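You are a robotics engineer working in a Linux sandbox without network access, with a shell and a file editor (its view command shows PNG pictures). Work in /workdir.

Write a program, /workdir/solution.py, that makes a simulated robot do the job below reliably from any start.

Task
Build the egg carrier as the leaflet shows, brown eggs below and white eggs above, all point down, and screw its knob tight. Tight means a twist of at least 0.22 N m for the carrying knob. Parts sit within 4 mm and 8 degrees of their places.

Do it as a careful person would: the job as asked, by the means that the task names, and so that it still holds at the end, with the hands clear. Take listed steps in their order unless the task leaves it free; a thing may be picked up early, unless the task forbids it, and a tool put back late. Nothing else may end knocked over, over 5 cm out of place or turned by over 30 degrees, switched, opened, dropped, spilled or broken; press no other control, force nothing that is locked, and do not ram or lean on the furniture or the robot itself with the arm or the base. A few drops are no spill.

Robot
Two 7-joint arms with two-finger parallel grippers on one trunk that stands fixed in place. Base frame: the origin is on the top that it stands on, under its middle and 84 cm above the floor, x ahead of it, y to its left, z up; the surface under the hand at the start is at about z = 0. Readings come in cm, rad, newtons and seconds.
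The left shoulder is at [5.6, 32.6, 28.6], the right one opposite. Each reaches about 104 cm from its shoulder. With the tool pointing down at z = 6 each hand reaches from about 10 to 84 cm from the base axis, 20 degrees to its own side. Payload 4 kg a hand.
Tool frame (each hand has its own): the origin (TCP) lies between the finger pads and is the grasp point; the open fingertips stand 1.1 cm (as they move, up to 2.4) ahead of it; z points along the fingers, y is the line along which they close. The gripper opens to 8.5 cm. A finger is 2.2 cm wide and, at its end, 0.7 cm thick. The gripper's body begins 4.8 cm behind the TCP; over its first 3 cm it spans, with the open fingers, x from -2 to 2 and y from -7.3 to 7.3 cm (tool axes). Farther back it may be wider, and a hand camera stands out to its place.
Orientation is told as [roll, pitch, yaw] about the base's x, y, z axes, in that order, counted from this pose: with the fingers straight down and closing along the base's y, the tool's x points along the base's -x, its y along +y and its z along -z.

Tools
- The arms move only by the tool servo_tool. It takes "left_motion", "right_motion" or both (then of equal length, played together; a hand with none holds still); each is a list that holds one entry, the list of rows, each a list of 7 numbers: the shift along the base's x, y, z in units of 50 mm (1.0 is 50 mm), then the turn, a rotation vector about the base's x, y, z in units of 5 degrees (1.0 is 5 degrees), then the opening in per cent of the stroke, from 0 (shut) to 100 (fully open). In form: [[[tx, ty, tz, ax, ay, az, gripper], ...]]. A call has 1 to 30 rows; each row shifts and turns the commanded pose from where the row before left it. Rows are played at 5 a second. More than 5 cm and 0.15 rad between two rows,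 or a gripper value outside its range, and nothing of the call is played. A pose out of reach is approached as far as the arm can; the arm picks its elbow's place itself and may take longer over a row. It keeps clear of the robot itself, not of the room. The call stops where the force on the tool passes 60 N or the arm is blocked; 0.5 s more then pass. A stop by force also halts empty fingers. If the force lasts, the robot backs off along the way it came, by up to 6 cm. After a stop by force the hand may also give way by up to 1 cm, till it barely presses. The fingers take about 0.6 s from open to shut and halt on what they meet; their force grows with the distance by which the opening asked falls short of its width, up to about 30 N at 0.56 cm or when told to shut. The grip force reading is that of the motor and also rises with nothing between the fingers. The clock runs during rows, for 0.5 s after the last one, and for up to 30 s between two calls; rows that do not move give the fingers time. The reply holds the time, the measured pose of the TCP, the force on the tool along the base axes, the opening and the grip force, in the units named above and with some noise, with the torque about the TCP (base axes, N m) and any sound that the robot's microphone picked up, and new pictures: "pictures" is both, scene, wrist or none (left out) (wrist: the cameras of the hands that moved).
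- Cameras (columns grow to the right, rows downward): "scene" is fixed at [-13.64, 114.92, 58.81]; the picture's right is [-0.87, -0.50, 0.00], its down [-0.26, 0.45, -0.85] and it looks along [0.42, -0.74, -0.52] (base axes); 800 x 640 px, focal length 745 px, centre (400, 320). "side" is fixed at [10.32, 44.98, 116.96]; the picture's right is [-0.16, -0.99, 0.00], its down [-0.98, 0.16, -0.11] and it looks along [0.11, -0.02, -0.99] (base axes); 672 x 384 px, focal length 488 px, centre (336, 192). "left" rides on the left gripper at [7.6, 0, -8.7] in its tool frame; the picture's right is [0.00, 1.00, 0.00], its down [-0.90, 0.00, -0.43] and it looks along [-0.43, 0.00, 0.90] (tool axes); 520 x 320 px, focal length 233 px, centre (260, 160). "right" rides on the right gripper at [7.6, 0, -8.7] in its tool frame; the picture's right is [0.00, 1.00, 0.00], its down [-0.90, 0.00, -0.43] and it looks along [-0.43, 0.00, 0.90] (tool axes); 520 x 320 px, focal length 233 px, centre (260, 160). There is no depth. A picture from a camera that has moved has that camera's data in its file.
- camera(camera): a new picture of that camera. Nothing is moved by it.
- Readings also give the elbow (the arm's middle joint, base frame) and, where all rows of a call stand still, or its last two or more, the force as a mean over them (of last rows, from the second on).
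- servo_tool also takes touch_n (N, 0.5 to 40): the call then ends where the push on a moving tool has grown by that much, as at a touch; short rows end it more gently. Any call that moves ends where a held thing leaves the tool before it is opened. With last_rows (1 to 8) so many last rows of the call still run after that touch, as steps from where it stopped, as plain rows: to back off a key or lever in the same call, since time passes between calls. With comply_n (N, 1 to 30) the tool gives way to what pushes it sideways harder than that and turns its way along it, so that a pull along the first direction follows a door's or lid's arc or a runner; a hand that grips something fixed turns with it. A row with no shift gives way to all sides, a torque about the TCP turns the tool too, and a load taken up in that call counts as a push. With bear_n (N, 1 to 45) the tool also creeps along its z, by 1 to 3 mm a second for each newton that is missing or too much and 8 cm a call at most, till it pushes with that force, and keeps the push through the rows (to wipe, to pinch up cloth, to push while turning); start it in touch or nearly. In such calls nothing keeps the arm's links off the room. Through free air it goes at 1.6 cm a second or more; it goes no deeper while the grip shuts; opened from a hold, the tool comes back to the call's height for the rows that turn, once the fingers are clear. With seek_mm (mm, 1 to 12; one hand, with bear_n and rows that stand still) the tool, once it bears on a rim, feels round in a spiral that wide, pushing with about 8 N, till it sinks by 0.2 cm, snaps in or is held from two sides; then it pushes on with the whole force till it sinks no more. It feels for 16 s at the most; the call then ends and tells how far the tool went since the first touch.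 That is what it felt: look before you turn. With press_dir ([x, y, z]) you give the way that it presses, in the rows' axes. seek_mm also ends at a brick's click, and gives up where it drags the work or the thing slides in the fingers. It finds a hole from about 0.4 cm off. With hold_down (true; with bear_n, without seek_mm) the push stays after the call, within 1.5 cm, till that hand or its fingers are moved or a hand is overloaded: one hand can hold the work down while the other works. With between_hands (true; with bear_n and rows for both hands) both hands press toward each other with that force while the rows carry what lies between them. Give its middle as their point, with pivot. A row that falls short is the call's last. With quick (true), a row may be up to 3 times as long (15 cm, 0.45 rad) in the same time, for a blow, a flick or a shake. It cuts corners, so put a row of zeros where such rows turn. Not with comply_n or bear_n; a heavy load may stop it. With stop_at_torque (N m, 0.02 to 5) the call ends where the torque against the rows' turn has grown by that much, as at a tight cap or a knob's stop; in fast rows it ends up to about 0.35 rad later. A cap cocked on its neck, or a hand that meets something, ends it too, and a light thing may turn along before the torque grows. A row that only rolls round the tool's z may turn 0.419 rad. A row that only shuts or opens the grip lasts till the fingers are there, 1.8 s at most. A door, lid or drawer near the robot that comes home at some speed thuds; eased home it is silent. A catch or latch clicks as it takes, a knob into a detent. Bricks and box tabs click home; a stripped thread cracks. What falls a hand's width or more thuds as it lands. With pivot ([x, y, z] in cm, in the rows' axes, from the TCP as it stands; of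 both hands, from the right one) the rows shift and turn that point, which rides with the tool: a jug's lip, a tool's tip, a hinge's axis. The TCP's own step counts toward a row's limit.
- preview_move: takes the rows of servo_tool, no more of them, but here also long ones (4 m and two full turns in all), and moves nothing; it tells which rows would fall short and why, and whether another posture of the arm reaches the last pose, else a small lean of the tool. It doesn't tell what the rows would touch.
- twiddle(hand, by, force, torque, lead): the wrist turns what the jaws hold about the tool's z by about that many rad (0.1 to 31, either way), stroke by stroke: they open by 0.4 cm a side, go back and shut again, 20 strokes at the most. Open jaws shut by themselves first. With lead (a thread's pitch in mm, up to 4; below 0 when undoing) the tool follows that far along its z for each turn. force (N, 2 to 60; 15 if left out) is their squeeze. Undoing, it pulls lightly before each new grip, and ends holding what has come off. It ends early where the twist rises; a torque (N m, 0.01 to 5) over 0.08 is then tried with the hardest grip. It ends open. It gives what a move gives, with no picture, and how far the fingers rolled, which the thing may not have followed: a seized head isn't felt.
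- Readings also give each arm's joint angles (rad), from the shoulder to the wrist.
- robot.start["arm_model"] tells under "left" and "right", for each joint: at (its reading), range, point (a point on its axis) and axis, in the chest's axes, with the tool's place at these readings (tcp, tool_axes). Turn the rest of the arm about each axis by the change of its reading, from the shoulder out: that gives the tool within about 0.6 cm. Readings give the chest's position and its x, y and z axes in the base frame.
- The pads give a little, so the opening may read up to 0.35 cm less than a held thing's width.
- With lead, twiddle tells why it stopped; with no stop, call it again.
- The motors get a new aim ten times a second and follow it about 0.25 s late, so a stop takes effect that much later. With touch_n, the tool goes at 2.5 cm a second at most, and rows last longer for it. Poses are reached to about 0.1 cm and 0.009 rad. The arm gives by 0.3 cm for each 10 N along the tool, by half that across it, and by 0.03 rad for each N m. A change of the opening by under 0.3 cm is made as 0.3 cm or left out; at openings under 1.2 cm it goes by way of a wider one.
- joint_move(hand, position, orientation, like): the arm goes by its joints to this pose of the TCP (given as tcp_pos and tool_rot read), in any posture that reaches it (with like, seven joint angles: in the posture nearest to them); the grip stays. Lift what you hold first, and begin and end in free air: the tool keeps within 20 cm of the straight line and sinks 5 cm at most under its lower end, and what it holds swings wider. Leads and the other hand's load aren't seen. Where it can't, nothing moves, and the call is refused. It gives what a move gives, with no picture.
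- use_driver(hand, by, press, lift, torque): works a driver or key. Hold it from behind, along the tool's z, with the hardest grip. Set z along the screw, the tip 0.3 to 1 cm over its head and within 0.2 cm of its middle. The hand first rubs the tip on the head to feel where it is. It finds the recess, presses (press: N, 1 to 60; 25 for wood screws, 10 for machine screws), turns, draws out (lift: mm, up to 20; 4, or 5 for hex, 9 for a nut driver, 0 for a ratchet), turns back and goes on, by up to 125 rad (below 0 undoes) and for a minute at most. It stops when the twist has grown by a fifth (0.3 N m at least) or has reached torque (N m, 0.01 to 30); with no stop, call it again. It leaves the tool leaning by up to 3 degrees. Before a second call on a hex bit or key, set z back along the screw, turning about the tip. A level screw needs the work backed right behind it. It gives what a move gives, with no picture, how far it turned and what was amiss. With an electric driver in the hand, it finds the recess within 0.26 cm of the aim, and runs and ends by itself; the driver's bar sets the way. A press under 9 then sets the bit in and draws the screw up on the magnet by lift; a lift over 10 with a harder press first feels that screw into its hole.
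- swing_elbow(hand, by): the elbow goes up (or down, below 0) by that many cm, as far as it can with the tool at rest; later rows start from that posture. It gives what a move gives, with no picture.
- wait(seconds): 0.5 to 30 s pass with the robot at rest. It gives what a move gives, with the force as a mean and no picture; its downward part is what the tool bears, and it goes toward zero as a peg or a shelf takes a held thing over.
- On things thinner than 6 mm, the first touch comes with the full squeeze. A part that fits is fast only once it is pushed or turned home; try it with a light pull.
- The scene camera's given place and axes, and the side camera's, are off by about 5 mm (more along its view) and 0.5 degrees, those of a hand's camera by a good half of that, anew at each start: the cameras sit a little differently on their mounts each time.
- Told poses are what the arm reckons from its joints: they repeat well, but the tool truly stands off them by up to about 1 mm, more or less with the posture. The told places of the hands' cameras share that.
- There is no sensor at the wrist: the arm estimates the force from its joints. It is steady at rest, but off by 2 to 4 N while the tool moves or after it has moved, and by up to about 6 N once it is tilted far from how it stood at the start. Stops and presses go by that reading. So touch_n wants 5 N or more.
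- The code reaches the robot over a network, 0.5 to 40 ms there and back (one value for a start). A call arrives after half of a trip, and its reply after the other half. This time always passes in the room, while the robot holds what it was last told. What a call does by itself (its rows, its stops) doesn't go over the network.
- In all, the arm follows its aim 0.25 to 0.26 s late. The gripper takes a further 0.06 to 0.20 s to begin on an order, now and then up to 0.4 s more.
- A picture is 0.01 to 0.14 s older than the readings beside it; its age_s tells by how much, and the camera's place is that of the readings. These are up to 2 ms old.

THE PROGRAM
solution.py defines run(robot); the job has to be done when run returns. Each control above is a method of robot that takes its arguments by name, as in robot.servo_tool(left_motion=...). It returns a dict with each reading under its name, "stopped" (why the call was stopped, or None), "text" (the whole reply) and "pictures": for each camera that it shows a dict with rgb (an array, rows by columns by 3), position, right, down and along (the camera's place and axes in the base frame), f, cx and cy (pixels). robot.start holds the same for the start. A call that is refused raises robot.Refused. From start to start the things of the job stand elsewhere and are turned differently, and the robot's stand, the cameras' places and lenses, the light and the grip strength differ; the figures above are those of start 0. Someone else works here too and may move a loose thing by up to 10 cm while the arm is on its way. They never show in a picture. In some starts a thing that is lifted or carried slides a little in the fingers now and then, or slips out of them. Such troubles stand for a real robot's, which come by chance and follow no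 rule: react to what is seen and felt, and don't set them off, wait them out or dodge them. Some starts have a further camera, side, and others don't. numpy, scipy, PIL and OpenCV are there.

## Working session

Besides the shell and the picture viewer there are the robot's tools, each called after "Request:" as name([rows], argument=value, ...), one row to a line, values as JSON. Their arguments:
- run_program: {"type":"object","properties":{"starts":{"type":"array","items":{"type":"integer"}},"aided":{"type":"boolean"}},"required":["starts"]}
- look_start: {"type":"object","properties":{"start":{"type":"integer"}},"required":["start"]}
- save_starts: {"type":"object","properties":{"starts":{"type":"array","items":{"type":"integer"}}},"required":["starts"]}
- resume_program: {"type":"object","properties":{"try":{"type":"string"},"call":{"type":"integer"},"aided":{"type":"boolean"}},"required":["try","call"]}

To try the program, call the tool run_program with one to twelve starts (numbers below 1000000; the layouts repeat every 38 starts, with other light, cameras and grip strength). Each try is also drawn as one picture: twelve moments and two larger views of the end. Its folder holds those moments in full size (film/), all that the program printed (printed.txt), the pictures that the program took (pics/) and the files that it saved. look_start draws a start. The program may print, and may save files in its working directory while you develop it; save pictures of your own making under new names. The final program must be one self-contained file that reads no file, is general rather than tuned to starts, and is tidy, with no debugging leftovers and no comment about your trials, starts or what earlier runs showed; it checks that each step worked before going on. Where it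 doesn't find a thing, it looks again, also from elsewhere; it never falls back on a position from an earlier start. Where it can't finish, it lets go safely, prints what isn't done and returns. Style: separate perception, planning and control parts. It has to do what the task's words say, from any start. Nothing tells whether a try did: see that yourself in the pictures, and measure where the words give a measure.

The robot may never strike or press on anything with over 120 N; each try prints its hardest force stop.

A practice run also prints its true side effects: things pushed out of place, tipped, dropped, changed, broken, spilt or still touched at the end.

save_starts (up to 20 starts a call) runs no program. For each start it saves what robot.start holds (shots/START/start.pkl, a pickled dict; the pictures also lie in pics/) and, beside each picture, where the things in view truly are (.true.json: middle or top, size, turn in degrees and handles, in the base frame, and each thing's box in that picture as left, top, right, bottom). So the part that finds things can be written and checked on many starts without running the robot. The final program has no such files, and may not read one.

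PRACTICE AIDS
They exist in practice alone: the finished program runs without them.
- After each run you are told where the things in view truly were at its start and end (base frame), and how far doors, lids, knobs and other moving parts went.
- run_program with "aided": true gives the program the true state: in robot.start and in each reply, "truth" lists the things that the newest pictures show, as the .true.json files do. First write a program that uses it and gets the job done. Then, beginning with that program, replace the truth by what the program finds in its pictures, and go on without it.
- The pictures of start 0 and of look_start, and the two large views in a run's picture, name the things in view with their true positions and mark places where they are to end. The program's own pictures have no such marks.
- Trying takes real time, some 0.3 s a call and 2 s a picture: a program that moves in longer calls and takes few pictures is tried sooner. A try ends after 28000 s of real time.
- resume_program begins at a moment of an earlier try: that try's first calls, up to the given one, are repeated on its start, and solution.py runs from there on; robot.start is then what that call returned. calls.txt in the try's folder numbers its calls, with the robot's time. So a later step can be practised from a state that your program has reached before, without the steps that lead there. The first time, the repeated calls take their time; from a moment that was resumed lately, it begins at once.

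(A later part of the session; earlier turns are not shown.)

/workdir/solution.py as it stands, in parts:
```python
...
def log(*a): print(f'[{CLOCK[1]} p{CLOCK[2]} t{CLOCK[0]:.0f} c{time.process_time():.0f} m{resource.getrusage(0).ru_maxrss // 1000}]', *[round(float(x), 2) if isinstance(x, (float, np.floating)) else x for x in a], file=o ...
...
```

```bash
cd /workdir && cp final_034.py solution.py; cat runs/035_start355/printed.txt; cut -c1-230 runs/035_start355/log.txt | head -80; python - <<'E'
import glob,os
for s in range(354,366):
    d=f'runs/034_start{s}';t=[os.path.getmtime(f) for f in glob.glob(d+'/pics/*.png')]
    import time
    print(s,sum(1 for _ in open(d+'/calls.txt')),len(t),time.strftime('%H:%M',time.gmtime(min(t))),time.strftime('%H:%M',time.gmtime(max(t))))
E
```

```text
[902 p0 t1579 c2 m83] == PLACE knob [26.97 51.29 22.16]
[922 p3 t1611 c4 m116]   examined knob [ 42.93 -12.3    1.8 ] lean 90.0 was [ 42.8  -12.24   1.76] 90.01 presence 0.68 misfit 0.43
[922 p3 t1611 c29 m169]   options [12.77 13.   13.   13.69]
[922 p3 t1611 c29 m169]   take knob [ 42.93 -12.3    1.8 ] lean 90.0 4 to knob [32.08 -0.15  3.2 ] lean 90.0
[931 p4 t1652 c29 m169]   locate knob [ 43.   -12.28   1.8 ] lean 90.0 moved [ 0.06  0.02 -0.  ] presence 0.67
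[934 p5 t1657 c29 m169]   locate knob [ 42.97 -12.27   1.79] lean 90.0 moved [ 0.01  0.03 -0.01] presence 0.77
[935 p5 t1658 c29 m169]   gripped 3.65 tool lean 30.2 q [1.21 0.87 0.1  1.67 0.86 0.55 1.26]
[940 p6 t1666 c29 m169]   in hand knob [32.23 -0.27 10.18] lean 89.8 slid [-0.11  0.01  0.07] [ -0.09 -14.41  -1.41] presence 0.73 misfit 0.37 0.42
[940 p6 t1666 c29 m169]   hover tool lean 5.39 q [ 0.9   0.46 -0.04  1.97  0.1   0.63  2.65]
[944 p6 t1673 c29 m169] == PLACE knob [26.97 51.29 22.16]
[957 p9 t1692 c31 m169]   examined knob [32.02 -0.22  3.19] lean 90.0 was [32.08 -0.15  3.2 ] 90.0 presence 0.67 misfit 0.5
[957 p9 t1692 c32 m169]   options [3.65]
[957 p9 t1692 c32 m169]   take knob [32.02 -0.22  3.19] lean 90.0 4 to goal
[963 p10 t1702 c32 m169]   locate knob [32.1  -0.32  3.2 ] lean 90.0 moved [ 0.07 -0.1   0.01] presence 0.66
[966 p11 t1707 c32 m169]   locate knob [32.02 -0.33  3.19] lean 90.0 moved [-0.03 -0.07 -0.  ] presence 0.61
[967 p11 t1710 c32 m169]   gripped 3.48 tool lean 52.48 q [ 1.37  1.1   0.05  1.35  0.54  1.45 -2.66]
[978 p12 t1728 c33 m169]   in hand knob [26.92 51.48 24.17] lean 0.3 slid [-0.07  0.01  0.2 ] [ 0.   -0.01  0.  ] presence 0.69 misfit 0.3 0.3
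[978 p12 t1728 c33 m169]   stand 0.64
[978 p12 t1728 c33 m169]   hover tool lean 37.49 q [0.07 0.04 0.04 2.21 0.67 1.19 0.93]
[980 p12 t1731 c33 m169]     arm [27.3  50.16 24.43] [0.01 0.08 0.34] F [1.3, 1.2, 1.9] T [-0.22  0.19  0.43] w 3.48 | stopped in row 6 touch, as far along as the tool got 
[981 p12 t1732 c33 m169]     arm [27.27 50.11 24.44] [-0.02  0.03  0.35] F [1.8, 3.2, 1.4] T [-0.35  0.37  0.36] w 3.48 | stopped in row 3 touch, as far along as the tool got 
[982 p12 t1736 c33 m169]   !!TEXT the left tool went since the first touch: [0.0, 0.16, -0.54]
[982 p12 t1736 c33 m169]     arm [27.29 50.26 23.89] None F [0.4, 0.9, 1.4] T [-0.4   0.24  0.38] w 3.48 | stopped in row 2 (left hand): it sank and bears again, or is held from two sides; the commanded pose is now the measured on
[983 p13 t1736 c33 m169]   built knob [27.03 51.32 22.19] lean 0.1 off [0.06 0.03 0.01] presence 0.57 1
[984 p13 t1738 c33 m169]     arm [27.29 50.26 23.89] [0.   0.   0.82] F [0.3, 1.0, 1.6] T [-0.41  0.23  0.37] w 3.48 | stopped in row 4 touch, as far along as the tool got 
[985 p13 t1739 c33 m169]     arm [27.29 50.26 23.89] [0.   0.   0.82] F [0.4, 1.1, 1.3] T [-0.4   0.24  0.38] w 3.48 | stopped in row 4 touch, as far along as the tool got 
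[985 p13 t1739 c33 m169]   seated 0.02 tool off plan [-0.    0.18  0.02]
[988 p14 t1741 c33 m169]   built knob [27.04 51.35 22.2 ] lean 0.4 off [0.07 0.06 0.03] presence 0.58 1
[994 p15 t1752 c36 m169]   locate knob [26.89 51.41 22.16] lean 1.9 moved [-0.08  0.12 -0.  ] presence 0.52
[997 p16 t1756 c36 m169]   locate knob [26.95 51.43 22.15] lean 1.7 moved [ 0.    0.1  -0.01] presence 0.53
[998 p16 t1758 c36 m169]   gripped 3.48 tool lean 0.16 q [-0.62  0.01  0.1   2.07  0.    1.06  0.98]
[999 p16 t1759 c36 m169]   knob on [-0.02  0.15  2.27] [-0.62  0.01  0.1   2.07  0.    1.06  0.98]
[1000 p16 t1819 c36 m169]     arm [26.96 51.47 24.21] None F [0.6, 0.6, 0.8] T [-0.11  0.02 -0.01] w 5.17 | None fingers rolled: 12.497 strokes: 6
[1001 p16 t1881 c36 m169]     arm [26.96 51.44 23.93] None F [0.1, 2.2, 0.9] T [-0.42  0.02  0.03] w 5.17 | None fingers rolled: 12.497 strokes: 6
[1002 p16 t1942 c36 m169]     arm [26.95 51.46 23.71] None F [0.3, 1.1, 0.8] T [-0.29 -0.03  0.12] w 5.17 | None fingers rolled: 12.497 strokes: 6
[1003 p16 t1956 c36 m169]     arm [26.94 51.49 23.7 ] None F [0.5, 0.9, 1.5] T [-0.25  0.14  0.06] w 5.17 | the twist at the wrist rose to the torque asked for fingers rolled: 0.367 strokes: 2
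[1005 p17 t1957 c36 m169]   built knob [26.97 51.31 21.65] lean 2.4 off [-0.    0.02  0.23] presence 0.75 1
[1014 p19 t1971 c37 m169]   built short spacer [26.97 51.29  3.62] lean 0.0 off [0. 0. 0.] presence 0.5 3
[1014 p19 t1971 c37 m169]   built plate [27.03 51.27  6.07] lean 0.5 yaw 29.9 off [ 0.06 -0.02  0.35] presence 0.69 3
[1014 p19 t1971 c38 m169]   built brown egg [22.32 48.63  6.16] lean 0.5 off [-0.05 -0.02 -0.01] presence 0.23 3
[1014 p19 t1971 c38 m169]   built brown egg [31.57 53.93  6.17] lean 0.0 off [0. 0. 0.] presence 0.5 3
[1014 p19 t1971 c38 m169]   built brown egg [27.19 56.59  6.18] lean 0.5 off [ 0.21 -0.    0.01] presence 0.59 3
[1014 p19 t1971 c38 m169]   built brown egg [26.96 45.99  6.17] lean 0.0 off [0. 0. 0.] presence 0.5 3
[1014 p19 t1971 c38 m169]   built brown egg [22.43 53.91  6.18] lean 0.2 off [ 0.04 -0.04  0.01] presence 0.24 3
[1014 p19 t1971 c38 m169]   built brown egg [31.56 48.63  6.17] lean 0.0 off [0. 0. 0.] presence 0.5 3
[1014 p19 t1971 c38 m169]   built long spacer [26.97 51.29  8.92] lean 0.0 off [0. 0. 0.] presence 0.5 3
[1014 p19 t1971 c38 m169]   built plate [26.98 51.26 11.91] lean 0.7 yaw 29.6 off [ 0.   -0.03 -0.21] presence 0.53 3
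[1014 p19 t1971 c38 m169]   built white egg [22.35 48.61 12.41] lean 9.3 off [-0.03 -0.04 -0.17] presence 0.83 3
[1014 p19 t1971 c38 m169]   built white egg [31.73 53.87 12.55] lean 6.5 off [ 0.16 -0.06 -0.03] presence 0.76 3
[1014 p19 t1971 c38 m169]   built white egg [27.15 56.57 12.37] lean 10.3 off [ 0.18 -0.02 -0.2 ] presence 0.79 3
[1014 p19 t1971 c38 m169]   built white egg [26.9  45.92 12.5 ] lean 2.2 off [-0.06 -0.07 -0.07] presence 0.69 3
[1014 p19 t1971 c38 m169]   built white egg [22.44 53.94 12.39] lean 1.0 off [ 0.06 -0.01 -0.18] presence 0.78 3
[1014 p19 t1971 c38 m169]   built white egg [31.55 48.57 12.7 ] lean 3.2 off [-0.   -0.06  0.13] presence 0.88 3
[1014 p19 t1971 c38 m169]   built long spacer [26.97 51.29 15.32] lean 0.0 off [0. 0. 0.] presence 0.5 3
[1014 p19 t1971 c38 m169]   built lid [26.98 51.31 18.68] lean 1.1 yaw 29.4 off [0.01 0.02 0.16] presence 0.79 3
[1014 p19 t1971 c38 m169]   built knob [26.96 51.31 21.46] lean 1.4 off [-0.01  0.02  0.04] presence 0.69 3
354 697 123 00:00 00:00
355 902 163 00:00 00:00
356 621 112 00:00 00:00
357 572 110 00:00 00:00
358 602 117 00:00 00:00
359 780 140 00:00 00:00
360 651 122 00:00 00:00
361 654 117 00:00 00:00
362 783 147 00:00 00:00
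363 613 117 00:00 00:00
364 641 119 00:00 00:00
365 624 117 00:00 00:00
```

View /workdir/runs/035_start355/film.png

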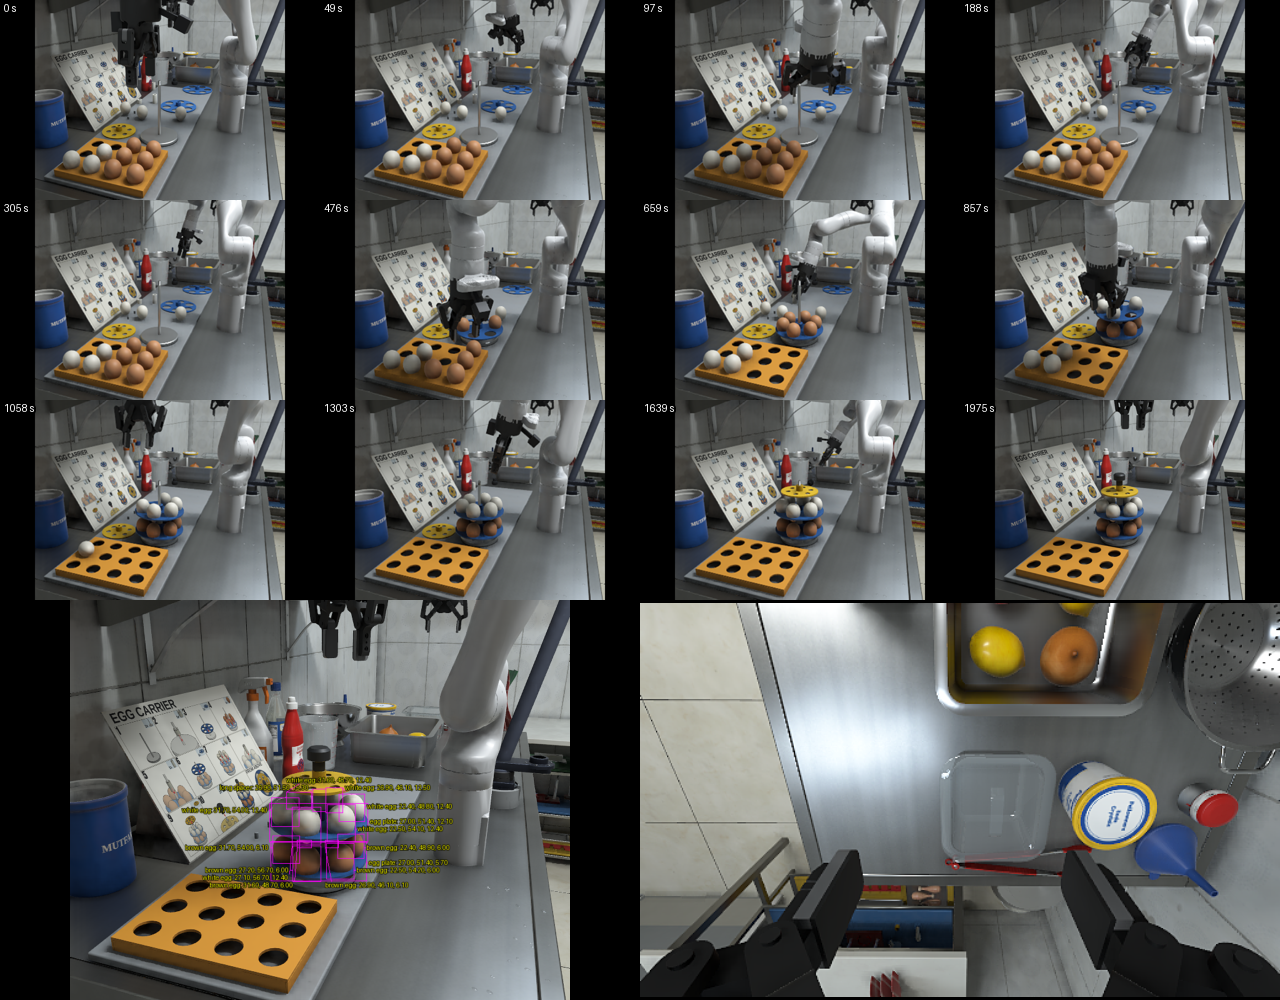

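```bash
cd /workdir && cmp solution.py runs/034_start365/solution.py && echo "identical to the tried file"; python -m py_compile solution.py && echo compiles; python - <<'E'
import glob,re,json,numpy as np
rows=[]
for f in sorted(glob.glob('runs/0[23]*/log.txt')):
    L=open(f).read().split('\n')
    if not any('rose to the torque' in l for l in L): continue
    k=max(i for i,l in enumerate(L) if 'rose to the torque' in l)
    for l in L[k:]:
        m=re.search(r'built (\w+) egg .*? lean ([\d.]+) \(err .*? true ([-\d.]+)\)',l)
        if m: rows.append((f[5:17],float(m[2]),float(m[3])))
print(len(rows),'eggs with truth after tightening in',len({r[0] for r in rows}),'runs')
if rows:
    a=np.array([r[1:] for r in rows]);print('seen lean pct 50/90/max',np.percentile(a[:,0],[50,90,100]),'true',np.percentile(a[:,1],[50,90,100]))
    print('true where seen>7',a[a[:,0]>7][:,1]);print([r for r in rows if r[2]>6])
E
```

```text
identical to the tried file
compiles
756 eggs with truth after tightening in 63 runs
seen lean pct 50/90/max [ 1.4  6.2 12.3] true [1. 3. 8.]
true where seen>7 [2. 7. 2. 3. 0. 2. 8. 4. 2. 5. 1. 0. 4. 1. 2. 1. 2. 4. 0. 0. 2. 0. 0. 0.
 0. 0. 2. 0. 0. 2. 2. 1. 0. 0. 2. 1. 2. 3. 2. 2. 7. 2. 1. 0. 4. 0. 1. 2.
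 0. 1. 0. 2. 1. 3. 1.]
[('021_start115', 8.7, 7.0), ('021_start121', 1.5, 8.0), ('021_start123', 8.8, 8.0), ('021_start124', 1.5, 7.0), ('021_start124', 2.8, 7.0), ('023_start171', 1.3, 7.0), ('023_start173', 0.0, 8.0), ('023_start175', 1.3, 7.0), ('023_start178', 0.5, 8.0), ('023_start188', 0.0, 8.0), ('023_start189', 0.0, 7.0), ('024_start196', 0.0, 7.0), ('026_start270', 8.9, 7.0), ('030_start325', 5.6, 8.0)]
```

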